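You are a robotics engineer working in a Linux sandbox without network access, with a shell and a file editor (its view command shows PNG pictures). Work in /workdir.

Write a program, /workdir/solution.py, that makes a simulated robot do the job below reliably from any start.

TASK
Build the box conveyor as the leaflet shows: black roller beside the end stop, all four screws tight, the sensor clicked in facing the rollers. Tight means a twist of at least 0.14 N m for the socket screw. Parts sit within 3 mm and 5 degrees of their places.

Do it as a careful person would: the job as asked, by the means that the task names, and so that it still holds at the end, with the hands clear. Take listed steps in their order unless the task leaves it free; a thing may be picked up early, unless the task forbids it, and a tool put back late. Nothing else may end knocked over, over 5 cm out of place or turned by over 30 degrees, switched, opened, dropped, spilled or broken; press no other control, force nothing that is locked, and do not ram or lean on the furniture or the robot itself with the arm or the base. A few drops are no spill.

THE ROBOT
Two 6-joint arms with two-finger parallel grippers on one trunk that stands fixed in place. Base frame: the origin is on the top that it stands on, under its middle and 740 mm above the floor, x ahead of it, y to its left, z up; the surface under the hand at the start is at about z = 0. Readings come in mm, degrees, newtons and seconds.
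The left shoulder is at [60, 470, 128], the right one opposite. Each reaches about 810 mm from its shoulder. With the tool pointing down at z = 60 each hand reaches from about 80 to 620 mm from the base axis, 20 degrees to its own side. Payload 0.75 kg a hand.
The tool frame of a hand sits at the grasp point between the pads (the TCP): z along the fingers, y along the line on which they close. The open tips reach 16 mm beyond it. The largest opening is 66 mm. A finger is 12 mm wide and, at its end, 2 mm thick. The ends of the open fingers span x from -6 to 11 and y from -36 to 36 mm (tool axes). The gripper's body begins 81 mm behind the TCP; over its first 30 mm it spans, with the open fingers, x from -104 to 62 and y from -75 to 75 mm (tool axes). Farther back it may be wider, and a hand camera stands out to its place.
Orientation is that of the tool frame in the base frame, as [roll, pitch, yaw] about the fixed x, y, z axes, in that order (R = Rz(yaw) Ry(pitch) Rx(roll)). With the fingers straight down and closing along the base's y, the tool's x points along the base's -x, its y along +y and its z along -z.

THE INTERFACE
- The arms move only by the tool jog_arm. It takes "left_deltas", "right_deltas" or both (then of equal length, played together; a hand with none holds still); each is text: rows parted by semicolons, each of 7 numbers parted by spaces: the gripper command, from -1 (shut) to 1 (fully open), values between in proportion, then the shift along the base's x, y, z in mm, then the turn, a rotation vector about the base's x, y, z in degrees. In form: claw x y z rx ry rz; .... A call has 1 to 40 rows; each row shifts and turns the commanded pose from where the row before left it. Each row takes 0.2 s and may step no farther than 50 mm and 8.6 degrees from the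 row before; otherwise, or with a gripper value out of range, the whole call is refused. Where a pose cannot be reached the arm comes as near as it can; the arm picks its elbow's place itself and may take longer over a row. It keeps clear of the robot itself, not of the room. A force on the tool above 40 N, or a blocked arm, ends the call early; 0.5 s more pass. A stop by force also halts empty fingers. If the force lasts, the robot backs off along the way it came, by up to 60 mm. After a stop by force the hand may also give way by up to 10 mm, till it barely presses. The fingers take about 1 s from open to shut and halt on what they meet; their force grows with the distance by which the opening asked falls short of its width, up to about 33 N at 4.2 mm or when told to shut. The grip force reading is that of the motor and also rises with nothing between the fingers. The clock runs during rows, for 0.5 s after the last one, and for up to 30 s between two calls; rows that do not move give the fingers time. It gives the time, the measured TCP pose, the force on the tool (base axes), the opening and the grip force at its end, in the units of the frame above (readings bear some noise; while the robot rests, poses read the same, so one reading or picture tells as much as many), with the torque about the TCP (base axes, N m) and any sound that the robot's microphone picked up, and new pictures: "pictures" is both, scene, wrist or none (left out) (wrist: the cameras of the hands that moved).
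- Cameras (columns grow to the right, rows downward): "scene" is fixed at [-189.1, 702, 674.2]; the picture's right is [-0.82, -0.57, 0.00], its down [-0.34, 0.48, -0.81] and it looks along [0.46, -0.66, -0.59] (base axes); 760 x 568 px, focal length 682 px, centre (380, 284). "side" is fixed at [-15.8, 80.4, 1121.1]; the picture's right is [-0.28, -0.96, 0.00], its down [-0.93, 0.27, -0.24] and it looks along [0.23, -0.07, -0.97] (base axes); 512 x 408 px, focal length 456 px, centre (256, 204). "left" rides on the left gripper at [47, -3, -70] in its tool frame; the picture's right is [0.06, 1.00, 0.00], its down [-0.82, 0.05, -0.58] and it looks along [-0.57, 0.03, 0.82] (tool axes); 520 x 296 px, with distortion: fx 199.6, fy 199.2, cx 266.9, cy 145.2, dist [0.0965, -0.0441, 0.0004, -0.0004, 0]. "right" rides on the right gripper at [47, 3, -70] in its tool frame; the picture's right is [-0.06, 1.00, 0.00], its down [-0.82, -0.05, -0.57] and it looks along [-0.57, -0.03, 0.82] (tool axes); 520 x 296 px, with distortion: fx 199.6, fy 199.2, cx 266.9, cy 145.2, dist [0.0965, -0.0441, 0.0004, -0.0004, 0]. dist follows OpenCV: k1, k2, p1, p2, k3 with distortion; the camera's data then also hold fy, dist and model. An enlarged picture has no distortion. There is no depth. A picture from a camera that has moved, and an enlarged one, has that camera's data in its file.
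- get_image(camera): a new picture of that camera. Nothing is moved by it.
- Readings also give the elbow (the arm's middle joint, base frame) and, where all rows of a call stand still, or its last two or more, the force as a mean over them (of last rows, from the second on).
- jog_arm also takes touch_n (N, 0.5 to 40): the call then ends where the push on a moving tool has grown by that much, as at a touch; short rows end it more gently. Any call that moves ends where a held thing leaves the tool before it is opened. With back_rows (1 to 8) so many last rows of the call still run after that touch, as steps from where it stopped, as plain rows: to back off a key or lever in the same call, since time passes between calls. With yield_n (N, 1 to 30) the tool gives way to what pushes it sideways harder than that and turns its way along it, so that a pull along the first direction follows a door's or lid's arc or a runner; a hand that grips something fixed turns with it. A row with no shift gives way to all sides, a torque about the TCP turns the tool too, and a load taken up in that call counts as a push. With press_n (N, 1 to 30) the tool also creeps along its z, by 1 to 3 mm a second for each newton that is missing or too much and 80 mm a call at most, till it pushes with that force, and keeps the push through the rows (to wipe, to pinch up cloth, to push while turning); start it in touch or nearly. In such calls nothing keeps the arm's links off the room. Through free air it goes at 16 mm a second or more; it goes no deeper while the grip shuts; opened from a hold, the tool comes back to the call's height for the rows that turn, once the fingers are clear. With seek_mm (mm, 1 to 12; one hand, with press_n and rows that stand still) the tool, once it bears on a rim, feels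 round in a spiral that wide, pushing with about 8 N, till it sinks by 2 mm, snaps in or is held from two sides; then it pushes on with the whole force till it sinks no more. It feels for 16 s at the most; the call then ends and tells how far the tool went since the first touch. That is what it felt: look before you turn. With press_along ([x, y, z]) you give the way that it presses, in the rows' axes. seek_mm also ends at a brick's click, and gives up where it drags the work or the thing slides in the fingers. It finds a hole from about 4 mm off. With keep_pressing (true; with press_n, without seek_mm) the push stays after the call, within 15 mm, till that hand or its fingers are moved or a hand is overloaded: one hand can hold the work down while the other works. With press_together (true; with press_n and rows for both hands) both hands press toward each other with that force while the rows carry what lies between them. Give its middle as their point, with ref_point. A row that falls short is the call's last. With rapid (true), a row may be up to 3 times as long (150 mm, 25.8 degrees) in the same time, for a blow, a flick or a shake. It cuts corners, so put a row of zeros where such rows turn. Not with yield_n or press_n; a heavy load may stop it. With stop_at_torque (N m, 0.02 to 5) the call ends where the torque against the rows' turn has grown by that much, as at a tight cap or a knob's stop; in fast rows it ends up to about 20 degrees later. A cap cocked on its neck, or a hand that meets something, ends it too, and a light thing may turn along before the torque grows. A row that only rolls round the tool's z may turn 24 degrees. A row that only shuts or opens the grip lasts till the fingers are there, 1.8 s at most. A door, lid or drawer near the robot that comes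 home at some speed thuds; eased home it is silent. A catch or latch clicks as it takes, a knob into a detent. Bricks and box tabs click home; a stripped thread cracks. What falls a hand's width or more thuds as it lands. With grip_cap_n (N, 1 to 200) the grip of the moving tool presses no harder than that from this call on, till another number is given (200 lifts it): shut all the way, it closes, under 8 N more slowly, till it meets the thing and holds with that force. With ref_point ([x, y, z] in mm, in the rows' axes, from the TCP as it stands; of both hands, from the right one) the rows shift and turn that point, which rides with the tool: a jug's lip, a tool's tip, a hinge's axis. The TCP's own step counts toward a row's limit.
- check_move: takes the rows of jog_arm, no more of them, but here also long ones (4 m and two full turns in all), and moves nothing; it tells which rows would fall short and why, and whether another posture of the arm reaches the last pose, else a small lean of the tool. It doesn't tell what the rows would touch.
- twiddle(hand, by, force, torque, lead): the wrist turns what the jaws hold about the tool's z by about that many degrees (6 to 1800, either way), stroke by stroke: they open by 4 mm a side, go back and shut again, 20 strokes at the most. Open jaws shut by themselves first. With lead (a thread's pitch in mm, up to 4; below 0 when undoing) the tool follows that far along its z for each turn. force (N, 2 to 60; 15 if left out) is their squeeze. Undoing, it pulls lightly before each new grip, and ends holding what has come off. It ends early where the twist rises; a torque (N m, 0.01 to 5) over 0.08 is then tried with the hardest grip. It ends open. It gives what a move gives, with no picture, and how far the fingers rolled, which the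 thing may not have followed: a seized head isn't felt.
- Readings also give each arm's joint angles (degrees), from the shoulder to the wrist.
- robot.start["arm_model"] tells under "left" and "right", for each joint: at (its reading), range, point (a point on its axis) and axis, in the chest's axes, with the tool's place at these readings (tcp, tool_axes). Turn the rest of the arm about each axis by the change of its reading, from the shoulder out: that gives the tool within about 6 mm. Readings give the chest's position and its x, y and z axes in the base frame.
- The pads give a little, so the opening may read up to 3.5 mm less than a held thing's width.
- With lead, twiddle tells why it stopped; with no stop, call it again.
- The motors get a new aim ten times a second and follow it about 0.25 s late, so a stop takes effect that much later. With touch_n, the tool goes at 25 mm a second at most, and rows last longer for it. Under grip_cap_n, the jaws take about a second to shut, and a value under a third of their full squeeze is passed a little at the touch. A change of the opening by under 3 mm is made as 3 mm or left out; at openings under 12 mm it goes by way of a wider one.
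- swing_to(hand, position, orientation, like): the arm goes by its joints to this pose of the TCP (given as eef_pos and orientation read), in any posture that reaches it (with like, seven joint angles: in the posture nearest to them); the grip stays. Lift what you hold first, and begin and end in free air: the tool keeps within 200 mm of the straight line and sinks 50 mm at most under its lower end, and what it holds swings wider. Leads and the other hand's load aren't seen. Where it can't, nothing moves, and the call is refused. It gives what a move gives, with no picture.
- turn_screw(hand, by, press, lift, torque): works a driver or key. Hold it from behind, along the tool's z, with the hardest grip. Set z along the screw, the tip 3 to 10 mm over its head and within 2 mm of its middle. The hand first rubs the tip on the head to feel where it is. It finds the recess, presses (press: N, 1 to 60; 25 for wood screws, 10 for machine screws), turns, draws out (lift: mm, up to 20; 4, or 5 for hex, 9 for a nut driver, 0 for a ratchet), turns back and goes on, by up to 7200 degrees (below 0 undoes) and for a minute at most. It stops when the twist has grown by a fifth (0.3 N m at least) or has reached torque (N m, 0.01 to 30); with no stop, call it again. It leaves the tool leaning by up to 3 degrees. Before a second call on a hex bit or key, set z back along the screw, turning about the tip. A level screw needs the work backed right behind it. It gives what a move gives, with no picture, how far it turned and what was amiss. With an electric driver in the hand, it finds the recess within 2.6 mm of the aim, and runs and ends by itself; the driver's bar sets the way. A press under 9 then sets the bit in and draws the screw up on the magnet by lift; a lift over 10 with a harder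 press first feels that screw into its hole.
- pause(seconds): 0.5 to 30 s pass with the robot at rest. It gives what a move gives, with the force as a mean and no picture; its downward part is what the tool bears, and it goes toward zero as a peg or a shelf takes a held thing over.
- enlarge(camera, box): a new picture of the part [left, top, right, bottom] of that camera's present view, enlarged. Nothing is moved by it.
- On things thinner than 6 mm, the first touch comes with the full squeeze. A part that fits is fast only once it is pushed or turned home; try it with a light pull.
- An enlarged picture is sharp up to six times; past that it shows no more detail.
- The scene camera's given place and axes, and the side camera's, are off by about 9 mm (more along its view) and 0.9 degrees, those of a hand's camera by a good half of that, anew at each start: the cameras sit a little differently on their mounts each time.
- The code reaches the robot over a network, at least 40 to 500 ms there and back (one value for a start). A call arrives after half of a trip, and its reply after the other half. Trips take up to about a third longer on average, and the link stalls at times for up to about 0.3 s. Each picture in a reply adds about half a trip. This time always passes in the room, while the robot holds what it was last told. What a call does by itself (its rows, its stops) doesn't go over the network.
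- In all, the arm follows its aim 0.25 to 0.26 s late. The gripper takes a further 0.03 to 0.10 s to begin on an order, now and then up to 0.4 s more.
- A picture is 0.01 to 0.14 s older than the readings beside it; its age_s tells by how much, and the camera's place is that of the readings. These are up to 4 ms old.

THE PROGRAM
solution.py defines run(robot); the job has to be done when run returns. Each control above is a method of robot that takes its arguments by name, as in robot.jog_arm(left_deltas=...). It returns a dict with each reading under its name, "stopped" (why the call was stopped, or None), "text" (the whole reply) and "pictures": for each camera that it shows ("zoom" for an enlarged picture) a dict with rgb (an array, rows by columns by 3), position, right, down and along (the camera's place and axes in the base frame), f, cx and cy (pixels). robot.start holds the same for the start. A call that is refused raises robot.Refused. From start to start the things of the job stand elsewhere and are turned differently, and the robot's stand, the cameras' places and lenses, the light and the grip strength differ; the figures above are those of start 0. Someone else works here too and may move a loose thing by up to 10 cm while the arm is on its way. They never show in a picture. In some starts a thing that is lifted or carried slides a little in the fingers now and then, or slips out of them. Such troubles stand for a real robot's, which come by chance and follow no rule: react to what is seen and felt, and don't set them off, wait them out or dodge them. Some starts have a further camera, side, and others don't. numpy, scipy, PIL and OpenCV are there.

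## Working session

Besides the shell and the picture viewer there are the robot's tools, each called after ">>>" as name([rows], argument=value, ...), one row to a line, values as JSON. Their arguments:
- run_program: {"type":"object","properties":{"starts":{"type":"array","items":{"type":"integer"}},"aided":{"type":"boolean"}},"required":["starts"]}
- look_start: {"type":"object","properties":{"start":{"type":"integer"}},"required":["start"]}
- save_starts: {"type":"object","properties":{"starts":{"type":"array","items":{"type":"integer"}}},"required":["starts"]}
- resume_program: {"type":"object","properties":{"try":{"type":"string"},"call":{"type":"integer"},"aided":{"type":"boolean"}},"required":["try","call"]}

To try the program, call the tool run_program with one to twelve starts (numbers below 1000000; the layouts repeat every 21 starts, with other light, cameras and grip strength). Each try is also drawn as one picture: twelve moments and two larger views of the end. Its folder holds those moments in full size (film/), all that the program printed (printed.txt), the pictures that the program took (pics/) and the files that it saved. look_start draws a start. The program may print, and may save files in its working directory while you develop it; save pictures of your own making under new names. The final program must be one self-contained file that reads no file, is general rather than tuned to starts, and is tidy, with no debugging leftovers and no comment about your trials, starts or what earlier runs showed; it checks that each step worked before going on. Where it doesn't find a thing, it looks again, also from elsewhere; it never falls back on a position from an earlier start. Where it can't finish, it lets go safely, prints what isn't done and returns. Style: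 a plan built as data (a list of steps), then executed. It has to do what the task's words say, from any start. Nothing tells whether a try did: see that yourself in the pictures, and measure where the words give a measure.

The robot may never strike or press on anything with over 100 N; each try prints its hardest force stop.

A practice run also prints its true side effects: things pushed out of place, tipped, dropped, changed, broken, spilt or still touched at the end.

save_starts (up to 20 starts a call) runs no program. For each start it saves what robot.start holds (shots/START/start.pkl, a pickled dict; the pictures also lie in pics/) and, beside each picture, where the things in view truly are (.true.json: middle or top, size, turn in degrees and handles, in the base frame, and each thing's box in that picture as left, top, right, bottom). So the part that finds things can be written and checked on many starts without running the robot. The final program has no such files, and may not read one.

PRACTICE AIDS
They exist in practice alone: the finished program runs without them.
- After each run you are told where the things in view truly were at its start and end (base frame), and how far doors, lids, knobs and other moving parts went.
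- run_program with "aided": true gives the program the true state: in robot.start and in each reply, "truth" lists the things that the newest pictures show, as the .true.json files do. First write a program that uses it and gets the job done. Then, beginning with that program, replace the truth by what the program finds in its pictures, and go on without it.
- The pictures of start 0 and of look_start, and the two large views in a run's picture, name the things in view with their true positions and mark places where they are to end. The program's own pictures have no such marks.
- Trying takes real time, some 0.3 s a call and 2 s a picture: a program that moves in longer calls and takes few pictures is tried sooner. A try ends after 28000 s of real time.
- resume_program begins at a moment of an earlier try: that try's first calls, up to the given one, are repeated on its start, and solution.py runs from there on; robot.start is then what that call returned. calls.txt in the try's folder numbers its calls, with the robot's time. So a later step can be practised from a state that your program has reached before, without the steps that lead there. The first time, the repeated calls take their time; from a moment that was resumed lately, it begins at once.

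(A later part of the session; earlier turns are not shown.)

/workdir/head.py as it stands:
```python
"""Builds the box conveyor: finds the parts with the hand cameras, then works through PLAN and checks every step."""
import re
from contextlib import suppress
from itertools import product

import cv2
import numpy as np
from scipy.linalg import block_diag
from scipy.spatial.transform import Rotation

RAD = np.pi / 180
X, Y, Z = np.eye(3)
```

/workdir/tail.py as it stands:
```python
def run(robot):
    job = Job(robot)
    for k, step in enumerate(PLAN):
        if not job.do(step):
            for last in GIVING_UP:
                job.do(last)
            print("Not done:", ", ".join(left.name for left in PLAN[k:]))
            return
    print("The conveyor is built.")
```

```bash
cd /workdir && cat src/g_eye.py src/i_world.py
```

```text
# ---------------------------------------------------------------- a hand's camera


class Eye:
    """Turns a hand camera's pictures into views whose poses are corrected for the errors of arm and mount."""

    def __init__(self, calibration, mount):
        self.calibration = calibration
        self.nominal = self.mount = mount
        self.gains = np.ones(3)

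    def tune(self, pictures, gap):
        """Finds the colour cast, and the camera's true place from where the open fingers appear."""
        self.gains = white_balance(pictures)
        views = [View(p, self.nominal, self.gains) for p in pictures]
        A = adjoint(self.nominal)
        cover = A @ spread(4, 4, 4, 0.35, 0.35, 0.35) @ A.T
        wide = [v for v in views if v.f < 300]
        for view in wide:
            view.blind[200:] = True
        starts = [self.nominal @ shift(x, y) @ inv(self.nominal) for x, y in ((0, 0), (6, 0), (-6, 0), (0, 6), (0, -6))]
        fits = [Fit(finger_shape(gap), wide, T, 2 * cover, layer="dark", widths=(12, 6, 3, 1.5)) for T in starts]
        fit = Fit(finger_shape(gap), views, np.eye(4), cover, layer="dark", widths=(3, 2, 1.2), start=max(fits, key=lambda f: f.support).T)
        self.mount = inv(fit.T) @ self.nominal
        return fit.share

    def view(self, picture, gap):
        view = View(picture, self.mount, self.gains)
        view.blind = view.silhouette(finger_shape(gap).placed(np.eye(4)), 1.5 + view.f / 150)
        view.eye, view.reading = self, camera_pose(picture) @ inv(self.nominal)
        return self.correct(view)

    def correct(self, view):
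        view.tool = self.calibration.true(view.reading)
        view.T = view.tool @ self.mount
        return view


class Chart:
    """A colour layer of several views, laid out on a level plane; what the solids hide counts as not seen."""

    def __init__(self, views, layer, z, cell, solids=(), box=(20, 680, -720, 720)):
        xs, ys = np.arange(box[0], box[1], cell), np.arange(box[2], box[3], cell)
        self.cell = cell
        self.points = np.stack(np.meshgrid(xs, ys, [z], indexing="ij"), -1)[:, :, 0].astype(float)
        above = [(None, np.maximum(corners, (-np.inf, -np.inf, z))) for _, corners in solids if corners[:, 2].max() > z]
        total, weights = np.zeros(self.points.shape[:2]), np.zeros(self.points.shape[:2])
        for view in views:
            pixels, rays = view.project(self.points), self.points - view.T[:3, 3]
            weight = view.shows(pixels, 1, view.silhouette(above, 2)) * (rays @ view.T[:3, 2] > 20) * (9e4 / (rays ** 2).sum(-1)) ** 2
            total += weight * view.sample(layer, pixels)
            weights += weight
        self.seen = weights > 0.03
        self.values = total / np.maximum(weights, 1e-9) * self.seen

    def largest_patch(self):
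        count, labels, stats, _ = cv2.connectedComponentsWithStats(cv2.erode((self.values > 0.5).astype(np.uint8), disc(1)))
        if count < 2:
            raise Trouble("the table or the leaflet is not in sight")
        return self.points[labels == 1 + stats[1:, cv2.CC_STAT_AREA].argmax()]

    def cells(self, points):
        return np.round((np.asarray(points)[..., 1::-1] - self.points[0, 0, 1::-1]) / self.cell).astype(np.int32)

    def confine(self, outline, solids):
        """Clears the colour outside an outline and under the solids."""
        mask = cv2.fillConvexPoly(np.zeros(self.seen.shape, np.uint8), self.cells(outline), 1)
        for _, corners in solids:
            cv2.fillConvexPoly(mask, cv2.convexHull(self.cells(corners)), 0)
        mask = cv2.erode(mask, disc(8 / self.cell)) > 0
        self.values, self.seen = self.values * mask, self.seen | ~mask
        return self

    def footprint(self, solids, reach):
        size = 2 * reach + 1
        mask = np.zeros((5 * size,) * 2, np.float32)
        for _, corners in solids:
            cv2.fillConvexPoly(mask, cv2.convexHull(np.round(5 * (corners[:, 1::-1] * 0.95 / self.cell + reach) + 2).astype(np.int32)), 1)
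        return cv2.resize(mask, (size, size), interpolation=cv2.INTER_AREA)

    def matches(self, kind, rest, least, most):
        """Poses at which the footprint of a kind is most filled with the colour, and most free of it around."""
        border, reach = disc(max(8, kind.length / 20) / self.cell), int((0.7 * kind.length + 12) / self.cell)
        signed = ((2 * self.values - 1) * self.seen).astype(np.float32)
        best, yaws = np.full(signed.shape, -1.0), np.zeros(signed.shape)
        for yaw in np.arange(0, kind.symmetry, np.clip(900 / kind.length, 3, 15)):
            inside = self.footprint(kind.bulk.placed(turn(z=yaw) @ rest), reach)
            around = cv2.dilate(inside, border) - cv2.dilate(inside, disc(1))
            score = cv2.filter2D(signed, -1, 0.6 * inside / inside.sum() - 0.4 * around / around.sum(), borderType=cv2.BORDER_CONSTANT)
            yaws[score > best] = yaw
            best = np.maximum(best, score)
        found = []
        while len(found) < most and best.max() > least:
            at = np.unravel_index(best.argmax(), best.shape)
            found.append((best[at], shift(*self.points[at][:2]) @ turn(z=yaws[at]) @ rest))
            for point in apply(found[-1][1], kind.spine):
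                best[np.linalg.norm(self.points[..., :2] - point[:2], axis=-1) < max(1.3 * kind.radius, 16)] = -1
        return found
# ---------------------------------------------------------------- the things on the table

SEATED_COVER = spread(0.7, 0.7, 0.7, 0.5, 0.5, 0.5)
TRUNK_RIM = 56.0
FLOORS = (0, 16, 55)  # the table, the top of the holder, and the top of the frame


def sighted(view, points, blockers):
    """Which of the points a view shows."""
    ahead = (points - view.T[:3, 3]) @ view.T[:3, 2] > 20
    return ahead & view.shows(view.project(points), 1) & ~hidden(view.T[:3, 3], points, blockers)


def refine(kind, views, guess, cover, blockers, start=None):
    """Fits a kind of thing by all its edges, from a start or else from the guess and from where its colour is."""
    distance, sway = np.linalg.norm(guess[:3, 3] - views[0].T[:3, 3]), np.sqrt(cover[0, 0])
    blur = min(np.sqrt(np.trace(cover[:3, :3])) + np.sqrt(np.trace(cover[3:, 3:])) * RAD * kind.length / 3, kind.radius) / distance

    def rough(layer, f):
        return Fit(kind.shape, views, guess, cover, blockers, layer, [w for w in (20, 12, 7, 4, 2.5) if w < 1.5 * blur * f]).T

    def best(starts):
        fits = [Fit(kind.shape, views, guess, cover, blockers, "plain", (2.5, 1.5, 1.0), T) for T in starts]
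        return max(fits, key=lambda f: f.score - 0.5 * f.surprise)

    starts, sharpest = [guess if start is None else start], max(view.f for view in views)
    if start is None and blur * views[0].f > 2:
        starts.append(rough(kind.layer, views[0].f))
    if start is None and sharpest > 1.2 * views[0].f and kind.length < 60:
        starts += [rough("plain", sharpest), rough("dark" if kind is SCREW else kind.layer, sharpest)]
    fit = best(starts)
    if kind in (RAIL, *ROLLERS):
        fit = best([fit.T @ shift(x) for x in (0, 4, -4, 8, -8, 12, -12) if abs(x) < 3 * sway])
    fit.fill = 1.0
    if kind.layer not in ("plain", "wood"):
        points, covers = apply(fit.T, kind.spine), blockers + kind.shape.placed(fit.T)[1:] * (kind is SENSOR)
        values = np.hstack([v.sample(kind.layer, v.project(points)[None])[0][sighted(v, points, covers)] for v in views])
        fit.fill = values.mean() if len(values) else 0.0
    coloured = fit.fill > 0.4 or (kind is SCREW and fit.share > 0.76 and fit.count > 50)
    fit.good = fit.share > (0.47 if kind in ROLLERS else 0.6) and fit.support > 12 and coloured
    return fit


def likeliest(kind, views, T, blockers):
    """The best fit among the lookalikes of a pose; that pose is preferred a little. A sensor that lies on its lens
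    shows which end that is only by its slope, and only to a slanting view."""
    fits = [refine(kind, views, guess, kind.cover, blockers) for guess in kind.lookalikes(T)]
    telling = (kind is SENSOR) * ramp(np.linalg.norm(unit(T[:3, 3] - views[0].T[:3, 3])[:2]), 0.25, 0.4)
    slopes = [np.linalg.norm(gap_to(f.T, kind.flat(f.T))[3:]) * (kind.lowest(f.T) < 6) for f in fits]
    merits = [f.score + f.count * (0.07 * (f is fits[0]) - 0.3 * telling * ramp(slope, 4, 12)) for f, slope in zip(fits, slopes)]
    return fits[np.argmax(merits)]


def tumbled(kind, views, T, blockers):
    """The best pose for a small thing that may have turned any way at about this place."""
    cover = spread(6, 6, 6, 15, 15, 15)
    starts = [pose(T[:3, 3], axes) for axes in Rotation.random(100, 0).as_matrix()]
    rough = sorted((Fit(kind.shape, views[:1], start, cover, blockers, kind.layer, (7, 4, 2.5)) for start in starts), key=lambda f: -f.score)
    return max((refine(kind, views, f.T, cover, blockers) for f in rough[:10]), key=lambda f: f.score).T


def facing(T, eye):
    """How squarely a sensor at this pose turns its lens towards the eye, as a cosine."""
    return -unit(apply(inv(T), eye) - LENS)[1]


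def shows_lens(view, T):
    """Whether a view shows something other than the orange housing where the lens of a sensor at this pose belongs."""
    points = apply(T, LENS + 3 * np.array([X, -X, Z, -Z]))
    in_sight = facing(T, view.T[:3, 3]) > 0.27 and sighted(view, points, []).all()
    return in_sight and view.sample("orange", view.project(points)[None]).mean() < 0.3


def cradled(rest, place, T):
    """The pose in the notches of a rest at that place for a roller near T, or None if it does not lie there."""
    there = inv(place) @ T
    if abs(there[0, 3]) < rest.length / 2 - 8 and abs(there[1, 3]) < 20 and abs(there[1, 0]) > 0.98:
        return shift(*apply(place, there[0, 3] * X)[:2], 22) @ turn(z=heading(T[:3, 0]))
    return None


class Thing:
    size = 6

    def __init__(self, kind, T):
        self.kind, self.T, self.sighted, self.misses, self.confirmed = kind, T, T, 0, False

    def adjust(self, step):
        self.T = self.T @ twist(step)

    def solids(self):
        return self.kind.bulk.placed(self.T)


class World:
    """Where the frame and the things are; every sighting also improves the calibration of the arm."""

    def __init__(self, belief, arms):
        self.belief, self.things, self.seated, self.refuted = belief, [], [], []
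        self.frame = self.top = self.bare = None
        posts = Shape().cylinder(TRUNK_RIM, 0, 45, 12).cylinder(42, 0, 110, 12).cylinder(24, 0, 1000, 12)
        for arm in arms:
            base = shift(*arm.links.shoulder[:2])
            posts.cylinder(112, 0, 16, 12, T=base).cylinder(80, 0, 62, 12, T=base).cylinder(58, 0, 170, 12, T=base)
        self.room = posts.solids

    def solids(self, but=()):
        return self.room + [s for thing in self.things if thing not in but for s in thing.solids()]

    def blockers(self, but=()):
        """The solids that may hide something."""
        return self.room + [s for thing in self.things if thing not in but for s in thing.kind.shape.placed(thing.T)]

    def add(self, kind, T):
        self.things.append(Thing(kind, T))
        self.put(self.things[-1], T)
        return self.things[-1]

    def put(self, thing, T):
        """Starts anew on a thing's pose; its height follows from what bears it, where that is plain."""
        kind, cover = thing.kind, thing.kind.cover
        if kind in ROLLERS:
            T = T @ turn(x=-np.degrees(np.arctan2(T[2, 1], T[2, 2])))
        if kind in PARTS:
            borne = self.borne(thing, T)
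            if borne is None:
                T = raised(T, max(-kind.lowest(T), 0))
            else:
                T, axes = borne, adjoint(pose(axes=borne[:3, :3].T))
                cover = axes @ spread(5, 5, 0.5, 0.7, 0.7, 6) @ axes.T
        thing.T = T
        self.belief.add(thing, cover)

    def borne(self, thing, T):
        """The pose near T of a part that lies flat on the table, or of a roller in the notches of its rest."""
        kind, flat = thing.kind, thing.kind.flat(T)
        points = apply(flat, kind.spine)
        for rest in self.of(*ROLLER_RESTS) if kind in ROLLERS else ():
            if cradled(rest.kind, rest.T, T) is not None:
                return cradled(rest.kind, rest.T, T)
        under = np.vstack([points * (1, 1, 0) + z * Z for z in (2, 5)])
        near = np.abs(points - apply(T, kind.spine)).max() < (11 if kind in ROLLERS else 5.5)
        return flat if near and clearances(under[None], 0.0, self.solids([thing])).min() > 2 else None

    def remove(self, thing):
        self.belief.drop(thing)
        self.things.remove(thing)

    def observe(self, views, thing, start=None, blockers=()):
        """Fits a thing in views that were taken at one pose; a good fit is taken in."""
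        view, calibration = views[0], views[0].eye.calibration
        calibration.travel(view.reading)
        for each in views:
            each.eye.correct(each)
        H = np.zeros((6, len(self.belief.cover)))
        H[:, self.belief.slots(thing)] = np.eye(6)
        H[:, self.belief.slots(calibration)] = -adjoint(inv(thing.T) @ view.tool) @ calibration.model(view.reading)[1]
        cover = 2 * H @ self.belief.cover @ H.T
        fit = refine(thing.kind, views, thing.T, cover, self.blockers([thing]) + list(blockers), start)
        if fit.good:
            self.belief.learn(H, fit.information, (fit.information + np.linalg.inv(cover)) @ untwist(inv(thing.T) @ fit.T))
            for each in views:
                each.eye.correct(each)
        return fit

    def find_frame(self, views):
        """Finds the frame in the first views of a hand that is not yet calibrated."""
        outline = Kind("outline", Shape().box((-178, 200), (-82, 82), (0, 1)), "grey", [], np.ones(6))
        T = Chart(views, "grey", WALL_TOP, 4, box=(60, 560, -450, 450)).matches(outline, np.eye(4), -1, 1)[0][1]
        sway, chance = np.array([18, 10, 10, 2.5, 2.5, 2]), np.random.default_rng(0)
        starts = [T @ turn(z=180 * k) @ twist(chance.normal(size=6) * sway * (k > 1)) for k in range(24)]
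        frame = frame_kind()
        fits = [Fit(frame.shape, views, start, spread(*1.5 * sway), widths=(12, 7, 4, 2.5)) for start in starts]
        T = max(fits, key=lambda f: f.support - 0.6 * f.count).T
        fit = Fit(frame.shape, views[:1], T, spread(9, 9, 9, 2, 2, 2), widths=(7, 4, 2.5, 1.5))
        if fit.share < 0.65 or fit.support < 80:
            return False
        self.frame = self.frame or self.add(frame, shift(*T[:2, 3]) @ turn(z=heading(T[:3, 0])))
        return self.observe(views[:1], self.frame, fit.T).good

    def find_room(self, views):
        """Finds the table top, the wall along its right edge, and the leaflet: the largest pale patch behind the frame."""
        self.bare = Chart(views, "table", 0, 4)
        top = self.bare.largest_patch()
        self.top = cv2.convexHull(top[top[:, 0] < 610, :2].astype(np.float32))[:, 0]
        edge = max(top[np.abs(top[:, 0] - x) < 60, 1].min() for x in (320, 440)) - 5
        self.room += Shape().box((-400, 900), (edge - 100, edge), (0, 1000)).solids
        x = self.frame.T[0, 3]
        patch = Chart(views, "grey", 0, 4, self.solids(), (x + 100, x + 360, -350, 350)).largest_patch()
        foot = patch[patch[:, 0] < patch[:, 0].min() + 60]
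        T = shift(foot[:, 0].min() + 5, (foot[:, 1].min() + foot[:, 1].max()) / 2) @ turn(z=-90)
        self.room += LEAFLET.bulk.placed(Fit(LEAFLET.shape, views, T, LEAFLET.cover, self.solids(), widths=(12, 7, 4, 2)).T)

    def of(self, *kinds):
        return [thing for thing in self.things if thing.kind in kinds]

    def missing(self, kind):
        return kind.count - len(self.of(kind)) - sum(step.kind is kind for step in self.seated)

    def leads(self, views, kind, floors):
        """Where the colours suggest a thing of this kind, lying at one of these heights."""
        for floor, rest in [(floor, rest) for floor in floors for rest in kind.rests[:1 if floor else 2]]:
            level, rest = floor + 0.7 * kind.bulk.placed(rest)[0][1][:, 2].max() + 1, raised(rest, floor)
            if kind in ROLLER_RESTS:
                chart = Chart(views, kind.layer, level + 6, 4, self.room + self.frame.solids())
                chart.values = closed(chart.values, 5)
                chart.confine(self.top, [s for thing in self.things if thing.kind.layer == "wood" for s in thing.solids()])
            else:
                chart = Chart(views, kind.layer, level, 2 if kind.length < 60 else 4, self.solids())
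            yield from chart.confine(self.top, self.room).matches(kind, rest, 0.2, self.missing(kind) + (12 if kind is SCREW else 3))

    def can_rest(self, kind, T, but=()):
        """Whether a thing can be at this pose: not in the table, not in the air, and a screw on its tip only in its holder."""
        if kind is SCREW and T[2, 2] > 0.7:
            return T[2, 3] < 30 and all((np.abs(apply(inv(holder.T), T[:3, 3])[:2]) < (98, 12)).all() for holder in self.of(HOLDER))
        borne = kind.lowest(T) < 18 or clearances(apply(T, kind.spine)[None], kind.radius, self.solids(but)).min() < 5
        return kind.lowest(T) > -8 and borne

    def lies_loose(self, thing):
        """Whether a thing may be swept aside: a small one on the table or on the floor of the frame, or a rail on its edge."""
        if thing.kind is RAIL:
            return abs(thing.T[2, 1]) > 0.7
        return thing.kind.length < 110 and thing.kind.lowest(thing.T) < 10 and not (thing.kind is SCREW and thing.T[2, 2] > 0.7)

    def search(self, views, kind, least=0.66, floors=FLOORS[:1]):
        """Adds the things of a kind that the views show and that are not known yet."""
        fits, solids = [], self.solids()
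        for match, T in self.leads(views, kind, floors) if self.missing(kind) else ():
            near = sorted(views, key=lambda v: np.linalg.norm(v.T[:3, 3] - T[:3, 3]))
            near = [v for v in near if sighted(v, apply(raised(T, 30 * (kind.layer == "wood")), kind.spine), solids).mean() > 0.2][:5]
            for guess in kind.lookalikes(T) if near else ():
                fit = refine(kind, near, guess, kind.cover, solids)
                refuted = sum(np.linalg.norm(place - fit.T[:3, 3]) < 12 for place in self.refuted)
                if fit.good and self.can_rest(kind, fit.T) and fit.share > min(least + 0.05 * max(refuted - 1, 0), 0.8) - 0.4 * max(match - 0.5, 0):
                    load = sum(kind in ROLLER_RESTS and cradled(kind, fit.T, roller.T) is not None for roller in self.of(*ROLLERS))
                    fits.append(((fit.share - 0.45) ** 2 * fit.fill * (match + 0.3) * (1 + 2 * load), fit.T))
        for _, T in sorted(fits, key=lambda f: -f[0]):
            if self.missing(kind) and not self.taken(kind, T):
                self.add(kind, T)

    def taken(self, kind, T):
        """Whether this place is filled by a known thing, or nearly by a seated part of the same kind."""
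        others = [s for thing in self.things if kind.layer != "wood" or thing.kind.layer == "wood" for s in thing.solids()]
        twins = [s for step in self.seated if step.kind is kind for s in kind.bulk.placed(self.frame.T @ step.seat)]
        points = apply(T, kind.spine)[:, None]
        room = np.hstack([clearances(points, -1.0, others), clearances(points, 0.7 * kind.radius, twins)])
        return (room.min(1, initial=20) < 0).mean() > 0.6

    def find_all(self, views):
        """Finds the large things, improves the calibration on them, and then finds all things anew."""
        for kind in LARGE:
            self.search(views, kind)
        for view in views:
            self.tie(view)
        for thing in self.of(*LARGE):
            self.remove(thing)
        for kind in LARGE + LARGE + (SCREW,):
            self.search([view.eye.correct(view) for view in views], kind)
        for thing in self.of(*PARTS):
            self.put(thing, thing.sighted)

    def tie(self, view):
        """Observes every large thing with clear edges that a view shows well."""
        for thing in self.things:
            points = apply(raised(thing.T, 10), thing.kind.spine)
            if np.linalg.norm(thing.T[:3, 3] - view.T[:3, 3]) < 400 and thing.kind not in (SCREW, STEEL_ROLLER):
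                if sighted(view, points, [] if thing is self.frame else self.solids([thing])).mean() > 0.3:
                    self.observe([view], thing)

    def confirm(self, views, thing):
        """Fits a loose thing anew, allowing for a small move and for a mistaken turn; tells whether it is still there."""
        kind, level, blockers = thing.kind, adjoint(pose(axes=thing.T[:3, :3].T)), self.blockers([thing])
        self.belief.fade(thing, np.ones(6), level @ spread(2, 2, 0.2, 0.2, 0.2, 2) @ level.T)
        best = likeliest(kind, views, thing.T, blockers)
        if (best.share < 0.7 or not best.good) and kind.length < 110:
            other = likeliest(kind, views, tumbled(kind, views, thing.T, blockers), blockers)
            if other.good and other.share > max(best.share * best.good + 0.04, 0.72) and self.can_rest(kind, other.T, [thing]):
                best = other
        if best.good and np.abs(gap_to(thing.T, best.T)).max() > 8:
            self.put(thing, best.T)
        thing.confirmed = best.good and self.observe(views, thing, best.T).good
        return thing.confirmed

    def is_home(self, views, thing, seat):
        """Whether a part fits the pictures in its seat at least as well as when it is caught on the way in."""
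        kind, T, blockers = thing.kind, self.frame.T @ seat, self.blockers([thing])
        homes = [refine(kind, views, raised(T, -depth), SEATED_COVER, blockers) for depth in ((0, 2.5, 5) if kind is SCREW else (0,))]
        home, caught = max(homes, key=lambda f: f.score), [raised(T, kind.entry)]
        if kind.length > 60:
            caught += [raised(T, kind.entry / 2) @ turn(y=k * kind.entry / kind.length / RAD) for k in (1, -1)]
        rivals = [refine(kind, views, start, 2 * SEATED_COVER, blockers, start).score for start in caught]
        return home.good and home.score > max(rivals) - 0.02 * home.count and (kind is not SENSOR or shows_lens(views[-1], home.T))

    def build_in(self, thing, step):
        """From now on a part counts as a piece of the frame."""
        self.remove(thing)
        self.seated.append(step)
        self.frame.kind = frame_kind(self.seated)

    def take_out(self, step):
        """A part that was seated counts as a loose thing again."""
        self.seated.remove(step)
        self.frame.kind = frame_kind(self.seated)
        self.add(step.kind, self.frame.T @ step.seat)
```

```bash
cd /workdir && cat src/j_plan.py
```

```text
# ---------------------------------------------------------------- grasps and routes

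BACK_OFF = 45.0
TABLE = Shape().box((-500, 1000), (-1000, 1000), (-50, -1.5)).solids


def down(yaw, pitch=0.0):
    """The tool pointing down; a positive pitch lifts the side of its camera."""
    return turn(z=yaw) @ turn(y=180 + pitch)


class Hold:
    """A way to hold a part: the tool's pose in the part's axes, the width gripped, and the opening on the way there."""

    def __init__(self, T, width, opening, cost):
        self.T, self.width, self.opening, self.cost = T, width, opening, cost


def allow(kind, T, depth, width, cost=0.0):
    """Adds holds that bring a point of the pads, so far from the fingers' ends, to the origin of T."""
    for spare, tight in ((15, 0.0), (8, 2.0)):
        kind.holds.append(Hold(T @ shift(-2.0, 0, depth - 16), width, width + spare, cost + tight))


def list_holds():
    pitches = (-36, -24, -12, 0, 12, 24, 36)
    for kind in ROLLERS:
        kind.turns = [turn(x=roll) @ turn(z=yaw) for roll in range(0, 360, 10) for yaw in (0, 180)]
        for x, pitch in product((-26, -16, -6, 8, 22), pitches):
            hold = shift(x) @ down(0, pitch)
            unseen = apply(inv(hold), (-62, 0, 0))[0] - 42
            allow(kind, hold, 7, 2 * kind.radius, (x / 22) ** 2 + np.clip(unseen, 0, 4))
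    for kind in (RAIL, END_STOP):
        kind.turns = [np.eye(4), turn(z=180), turn(x=180), turn(y=180)]
        kind.skews = [turn(x=roll) @ T for roll in (-17, -10, 10, 17) for T in kind.turns]
    for x, z, pitch in product((0, -8, 8, -18, 18, -30, 30), (-2, 0, 2), pitches):
        allow(RAIL, shift(x, 0, z + 5.5 * abs(np.sin(pitch * RAD))) @ down(0, pitch), 0, 26, (x / 5) ** 2 + z + 2)
    for x, z, pitch in product((0, -12, 12, -28, 28), (6, 10), pitches):
        allow(END_STOP, shift(x, 0, z) @ down(0, pitch), 6, 20, (x / 8) ** 2 + z / 4)
    for pitch, (roll, width) in product((-50, -45, -40, 40, 45, 50), ((0, 20), (90, 32))):  # a fallen one is righted by way of its end
        allow(END_STOP, turn(x=roll) @ shift(38 * np.sign(pitch), 0, 3) @ down(0, pitch), 6, width, 20)
    for yaw, pitch in product((0, 180), range(-180, 180, 10)):
        for z in (0, 6, 12):
            allow(SENSOR, shift(z=z) @ down(yaw + 90, pitch), 6, 24, 3.0 * (10 < pitch < 50))
        allow(SENSOR, shift(0, -1.5, 10) @ down(yaw, pitch), 6, 23, 15)
    SCREW.turns = [turn(z=yaw) for yaw in range(0, 360, 10)]
    for depth, pitch in product((3, 5), (-110, -95, -81, -65, -48, -40, -32, -20, 0, 20, 32, 40, 48, 65, 81, 95, 110)):
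        allow(SCREW, shift(z=10) @ down(0, pitch), depth, 13, (5 - depth) / 2 + (pitch > 0) * 2)
    for kind in (SCREW, *ROLLERS):
        kind.skews = [T @ shift(y=y) for y in (-5, 5) for T in kind.turns]
    for lean, yaw, depth in product((81, 90), (0, 180), (2.5, 4)):
        allow(SCREW, turn(x=-lean) @ down(yaw), depth, 27.5, 3)
    for x, yaw, pitch in product((-50, -25, 0), (0, 180), pitches):
        allow(HOLDER, shift(x, 0, 9 + 5.5 * abs(np.sin(pitch * RAD))) @ down(yaw, pitch), 0, 36)


def strain(arm, tools):
    """How near the joints come to their limits at these poses; infinite beyond them."""
    q = arm.links.joints(tools) - arm.calibration.offsets()
    margin = np.minimum(q - JOINT_RANGES[:, 0], JOINT_RANGES[:, 1] - q)
    return np.where(margin.min(-1) < 0, np.inf, 3 * (np.clip(1 - margin / 18, 0, 1) ** 2).sum(-1))


def room_for(arm, tools, opening, solids, extra=np.zeros((0, 4)), far=20.0):
    """How far the hand (with extra balls) and the forearm stay from the solids at each of these poses."""
    if len(tools) > 1000:
        return np.hstack([room_for(arm, half, opening, solids, extra, far) for half in np.array_split(tools, 2)])
    balls = np.vstack([hand_balls(opening), extra])
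    centres = balls[:, :3] @ np.swapaxes(tools[:, :3, :3], 1, 2) + tools[:, None, :3, 3]
    q = arm.links.joints(tools)
    elbows, wrists = arm.links.elbows(q), tools[:, :3, 3] - arm.links.hand * tools[:, :3, 2]
    forearm = np.stack([elbows + share * (wrists - elbows) for share in (0, 0.3, 0.6, 0.8)], 1)
    radii, fingers = balls[:, 3] + 3 * (balls[:, 3] > 0), balls[:, 3] == 0
    groups = ((centres[:, fingers], 0.0), (centres[:, ~fingers], radii[~fingers]), (forearm, np.array([72.0, 45, 40, 40])))
    folding = arm.links.fold_room(arm.links.tools(q - arm.calibration.offsets()), opening)
    return np.min([folding] + [clearances(points, radius, solids, far).min(1) for points, radius in groups], 0)


def leaning(tools):
    """A cost for how far the tool leans, and for how far its fingers stand at different heights."""
    tilt, slant = np.degrees(np.arccos(np.clip(-tools[..., 2, 2], -1, 1))), np.degrees(np.arcsin(np.abs(tools[..., 2, 1]).clip(0, 1)))
    return np.where((tilt < 53) & (slant < 32), (tilt / 30) ** 2 + (slant / 12) ** 2, np.inf)


def rate(arm, kind, holds, T, solids, given=0.0, most=900, picking=False):
    """For each hold of a part at T: the cost (added to the given one) of its best turn, and that turn."""
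    turns = np.array(kind.turns + kind.skews * picking)
    tools = (T @ turns)[None] @ np.array([hold.T for hold in holds])[:, None]
    cost = leaning(tools) + np.reshape(given, (-1, 1))
    cost[:, len(kind.turns):] += 6
    chosen = np.nonzero(np.isfinite(cost))
    ways = np.array([tools[chosen], tools[chosen] @ shift(z=-BACK_OFF / 2), tools[chosen] @ shift(z=-BACK_OFF),
                     raised(tools[chosen], BACK_OFF / 2), raised(tools[chosen], BACK_OFF)])
    estimate = cost[chosen] + strain(arm, ways[::2]).max(0)
    best = np.argsort(estimate)[:min(most, np.isfinite(estimate).sum())]
    openings, final = np.array([holds[h].opening for h in chosen[0][best]]), np.full(cost.shape, np.inf)
    for opening in set(openings):
        each = best[openings == opening]
        poses = ways[:, each].reshape(-1, 4, 4)
        room = room_for(arm, poses, opening, solids, far=8.0).reshape(5, -1).min(0)
        room = np.minimum(room, 2 * room_for(arm, ways[0, each], opening, TABLE))
        final[chosen[0][each], chosen[1][each]] = np.where(room > 0.8, estimate[each] + 14 / np.clip(room, 0.8, 8) - 1.75, np.inf)
    return final.min(1), turns[final.argmin(1)]


class Move:
    """A pick: which arm takes which thing how, and where it lays it down if it cannot bring it to its goal."""

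    def __init__(self, cost=np.inf, arm=None, thing=None, hold=None, turn=None, spot=None):
        self.cost, self.arm, self.thing, self.hold, self.turn, self.spot = cost, arm, thing, hold, turn, spot

    def tool(self):
        return self.thing.T @ self.turn @ self.hold.T


class Planner:
    def __init__(self, world, arms):
        self.world, self.arms, self.chance = world, arms, np.random.default_rng(1)
        self.failures = dict.fromkeys(arms, 0)

    def burden(self, thing):
        """A cost for each hold of a thing: high if other parts lean on it, and mixed up if the fingers have missed it before."""
        lifted = np.array([apply(raised(thing.T, dz), thing.kind.spine) for dz in (12, 24)])
        others = [s for other in self.world.things if other is not thing and other.kind in PARTS for s in other.solids()]
        leant_on = clearances(lifted, 0.4 * thing.kind.radius, others).min(initial=1) < 0
        return 25.0 * leant_on + int(thing.misses) * self.chance.uniform(1, 9, len(thing.kind.holds))

    def finals(self, kind, goal, solids):
        """For each arm, the cost of each hold at the goal; one that would merely set the part upright counts as a long detour."""
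        base = np.array([hold.cost for hold in kind.holds])
        detour = base + 50 + 3 * leaning(goal @ np.array([hold.T for hold in kind.holds]))
        return {arm: np.minimum(rate(arm, kind, kind.holds, goal, solids, base + 4 * self.failures[arm])[0], detour) for arm in self.arms}

    def first_move(self, things, goal, aside, most=900):
        """The best way to bring one of these things to the goal, or to a spot from which it can get there."""
        kind, best, sources = things[0].kind, Move(), []
        base, finals = np.array([hold.cost for hold in kind.holds]), self.finals(kind, goal, self.world.solids(things))
        for thing, arm in product(things, self.arms):
            costs, turns = rate(arm, kind, kind.holds, thing.T, self.world.solids([thing]), base + self.burden(thing), most, True)
            sources.append((costs, arm, thing, turns))
            total = costs + np.where(finals[arm] - base < 50, finals[arm] - base, np.inf)
            if total.min() < best.cost and not aside:
                best = Move(total.min(), arm, thing, kind.holds[total.argmin()], turns[total.argmin()])
        costs, arm, thing, turns = min(sources, key=lambda source: source[0].min())
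        if best.cost > costs.min() + 18 and np.isfinite(costs.min()):
            cost, h, spot = self.relay(arm, kind, kind.holds, costs, finals, self.world.solids([thing]))
            if cost + 12 < best.cost:
                best = Move(cost, arm, thing, kind.holds[h], turns[h], spot)
        return self.first_move(things, goal, aside, 30000) if best.arm is None and most < 30000 else best

    def free_spots(self, kind, solids):
        """Some poses in which a part would lie on the bare table, each with a cost for how cramped it is there."""
        bare, count = self.world.bare, int(3000 + kind.length ** 2 / 5)
        green = cv2.erode((closed(bare.values.astype(np.float32), 2) > 0.6).astype(np.uint8), disc((kind.radius + 8) / bare.cell))
        turned = np.array([turn(z=yaw) @ rest for yaw in range(0, 360, 3) for rest in kind.rests[:1 if kind is SCREW else 3]])
        spots = self.chance.choice(turned, count)
        spots[:, :2, 3] = self.chance.uniform((90, -430), (480, 430), (count, 2))
        spines = kind.spine @ np.swapaxes(spots[:, :3, :3], 1, 2) + spots[:, None, :3, 3]
        column, row = np.moveaxis(np.clip(bare.cells(spines), 0, np.array(green.shape[::-1]) - 1), -1, 0)
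        on_top = green[row, column].all(1)
        room = clearances(spines[on_top], kind.radius, solids, 40.0).min(1)
        costs = (40 - room) / 8 + (100 - clearances(spines[on_top], kind.radius, self.world.room, 100.0).min(1)) / 25
        return zip(spots[on_top][room > 14], costs[room > 14])

    def relay(self, arm, kind, holds, costs, finals, solids):
        """The best free spot at which this arm can lay a part down so that an arm can take it on to its goal."""
        best, tried = (np.inf, 0, None), 0
        for spot, cramped in self.free_spots(kind, solids):
            first = rate(arm, kind, holds, spot, solids, costs, 10)[0] + cramped
            if first.min() < best[0]:
                second = min(rate(other, kind, kind.holds, spot, solids, finals[other], 10)[0].min() for other in self.arms)
                best, tried = min(best, (first.min() + min(second, 100), first.argmin(), spot), key=lambda b: b[0]), tried + 1
            if tried > (400 if best[0] > 50 else 150):
                break
        return best

    def handiest(self, kind, T, solids):
        """The cost, arm and hold of the easiest way to grip a thing at this pose."""
        costs = np.array([rate(arm, kind, kind.holds, T, solids)[0] for arm in self.arms])
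        a, h = np.unravel_index(costs.argmin(), costs.shape)
        return costs.min(), self.arms[a], kind.holds[h]

    def way_aside(self, holder, thing):
        """The shift of the screw holder that frees a thing best, or None if the holder is not in the way."""
        others = self.world.solids([thing, holder])
        rim = apply(holder.T, np.array(list(product(np.linspace(-98, 98, 15), (-34, 0, 34), [3]))))
        options = [(self.handiest(thing.kind, thing.T, others + holder.solids())[0] - 8, None)]
        for sweep in [shift(*rot(angle * Z)[0] * 36) for angle in range(0, 360, 30)]:
            if clearances(apply(sweep, rim)[None], 0.0, others + thing.solids()).min() > 8:
                options.append((self.handiest(thing.kind, thing.T, others + HOLDER.bulk.placed(sweep @ holder.T))[0], sweep))
        return min(options, key=lambda option: option[0])[1]

    def rake(self, thing, count=24000):
        """The best arm, pose of its shut fingers behind or on a thing (in the thing's axes), and shift by which to sweep it."""
        kind, solids, options = thing.kind, self.world.solids([thing]), []
        spine = apply(thing.T, kind.spine)
        point = spine[-1] if kind is SCREW else spine.mean(0)
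        high = [solid for solid in solids if solid[1][:, 2].max() > point[2]]
        angle, length, behind, along, *angles = self.chance.uniform((0, 15, 0, -90, 0, 145, -30), (360, 35, 85, 90, 360, 215, 30), (count, 7)).T
        way, tools = np.c_[np.cos(angle * RAD), np.sin(angle * RAD), 0 * angle], np.tile(np.eye(4), (count, 1, 1))
        tools[:, :3, :3] = Rotation.from_euler("ZYX", np.transpose(angles), degrees=True).as_matrix()
        tools[:, :3, 3] = point + np.outer(np.cos(behind * RAD), kind.radius * Z) - (kind.radius + 4) * np.sin(behind * RAD)[:, None] * way
        tools[:, :3, 3] += np.outer(along * (kind is RAIL), thing.T[:3, 0])
        tools = tools @ shift(-2.4, 0, -16)
        ends = tools.copy()
        ends[:, :3, 3] += length[:, None] * way
        now, *free = [clearances(spine + (k * length[:, None] * way)[:, None], kind.radius, high).min(1) for k in (0, 0.5, 1.3)]
        merit = free[1] / 2 + length / 4 + 5 * np.abs((tools[:, :3, 0] * way).sum(1)) - leaning(tools) / 2
        merit += -behind if kind is RAIL else behind / 3  # a rail on its edge is tipped over by dragging its top
        merit -= 60 * np.abs(way @ thing.T[:3, 0]) * (kind.length > 60)
        for arm in self.arms:
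            cost, room = np.where(np.min(free, 0) > np.minimum(now, -2), -merit, np.inf), np.full(count, 12.0)
            for poses in (tools, ends, raised(tools, BACK_OFF), raised(ends, BACK_OFF)):
                left = np.flatnonzero(np.isfinite(cost) & (room > 1))
                cost[left] += strain(arm, poses[left]) / 4
                left = left[np.isfinite(cost[left])]
                room[left] = np.minimum(room[left], room_for(arm, poses[left], 0.0, high, far=12.0))
            cost = np.where(room > 1, cost + 20 / np.maximum(room, 1), np.inf)
            for k in np.argsort(cost)[:min(8, np.isfinite(cost).sum())]:
                sweep = ends[k] @ inv(tools[k])
                options.append((cost[k] + min(self.handiest(kind, sweep @ thing.T, solids)[0], 45) / 2, arm, inv(thing.T) @ tools[k], sweep))
        if not options:
            raise Trouble(f"no hand can get at the {kind.name}")
        return min(options, key=lambda option: option[0])[1:]

    def route(self, arm, goal):
        """Joint angles of the lowest path to the goal that keeps the arm and its load clear."""
        start, solids, options = arm.tool, self.world.solids() + TABLE, []
        limits = JOINT_RANGES.T + arm.calibration.offsets()
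        load = np.c_[apply(inv(arm.hold.T), arm.part.spine), np.full(len(arm.part.spine), arm.part.radius)] if arm.part else np.zeros((0, 4))
        for height, share in product((0, 120, 165, 215, 270), (0, 0.5, 1)):
            ups = [arm.links.drawn_in(raised(T, max(height - T[2, 3], 0)), 0) if height > T[2, 3] else T for T in (start, goal)]
            q = arm.links.joints(np.array([start, ups[0]] + [arm.links.drawn_in(T, share) for T in ups if share] + [ups[1], goal]))
            q[1:-1] = np.clip(q[1:-1], np.minimum(limits[0], q[[0, -1]].min(0)), np.maximum(limits[1], q[[0, -1]].max(0)))
            tools = arm.links.tools(np.vstack([np.linspace(a, b, 2 + int(np.abs(b - a).max() / 2.5)) for a, b in zip(q, q[1:])]))
            room = room_for(arm, tools, arm.gap, solids, load, 30.0)
            need = np.minimum(*(room[k] + 0.3 * np.linalg.norm(tools[:, :3, 3] - tools[k, :3, 3], axis=1) for k in (0, -1))).clip(None, 22)
            options.append(((room - need).min(), arm.links.tools(q)))
            if options[-1][0] > -1:
                break
        return [arm.joints_for(T) for T in max(options, key=lambda option: option[0])[1][1:]]


list_holds()
```

```bash
cd /workdir && cat > fin.sh <<'EOF'
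#!/bin/bash
cd /workdir
(cat head.py; for f in src/*.py; do cat $f; echo; echo; done; cat tail.py) > solution.py; python3 -m py_compile solution.py && wc -l solution.py && md5sum solution.py
EOF
chmod +x fin.sh; ./fin.sh; cp -r src src_bak_049; grep -n "truth\|open(\"\|pickle\|note(" solution.py
```

```text
2193 solution.py
36d380fb240a76e5206b0f9e142e58b2  solution.py
```

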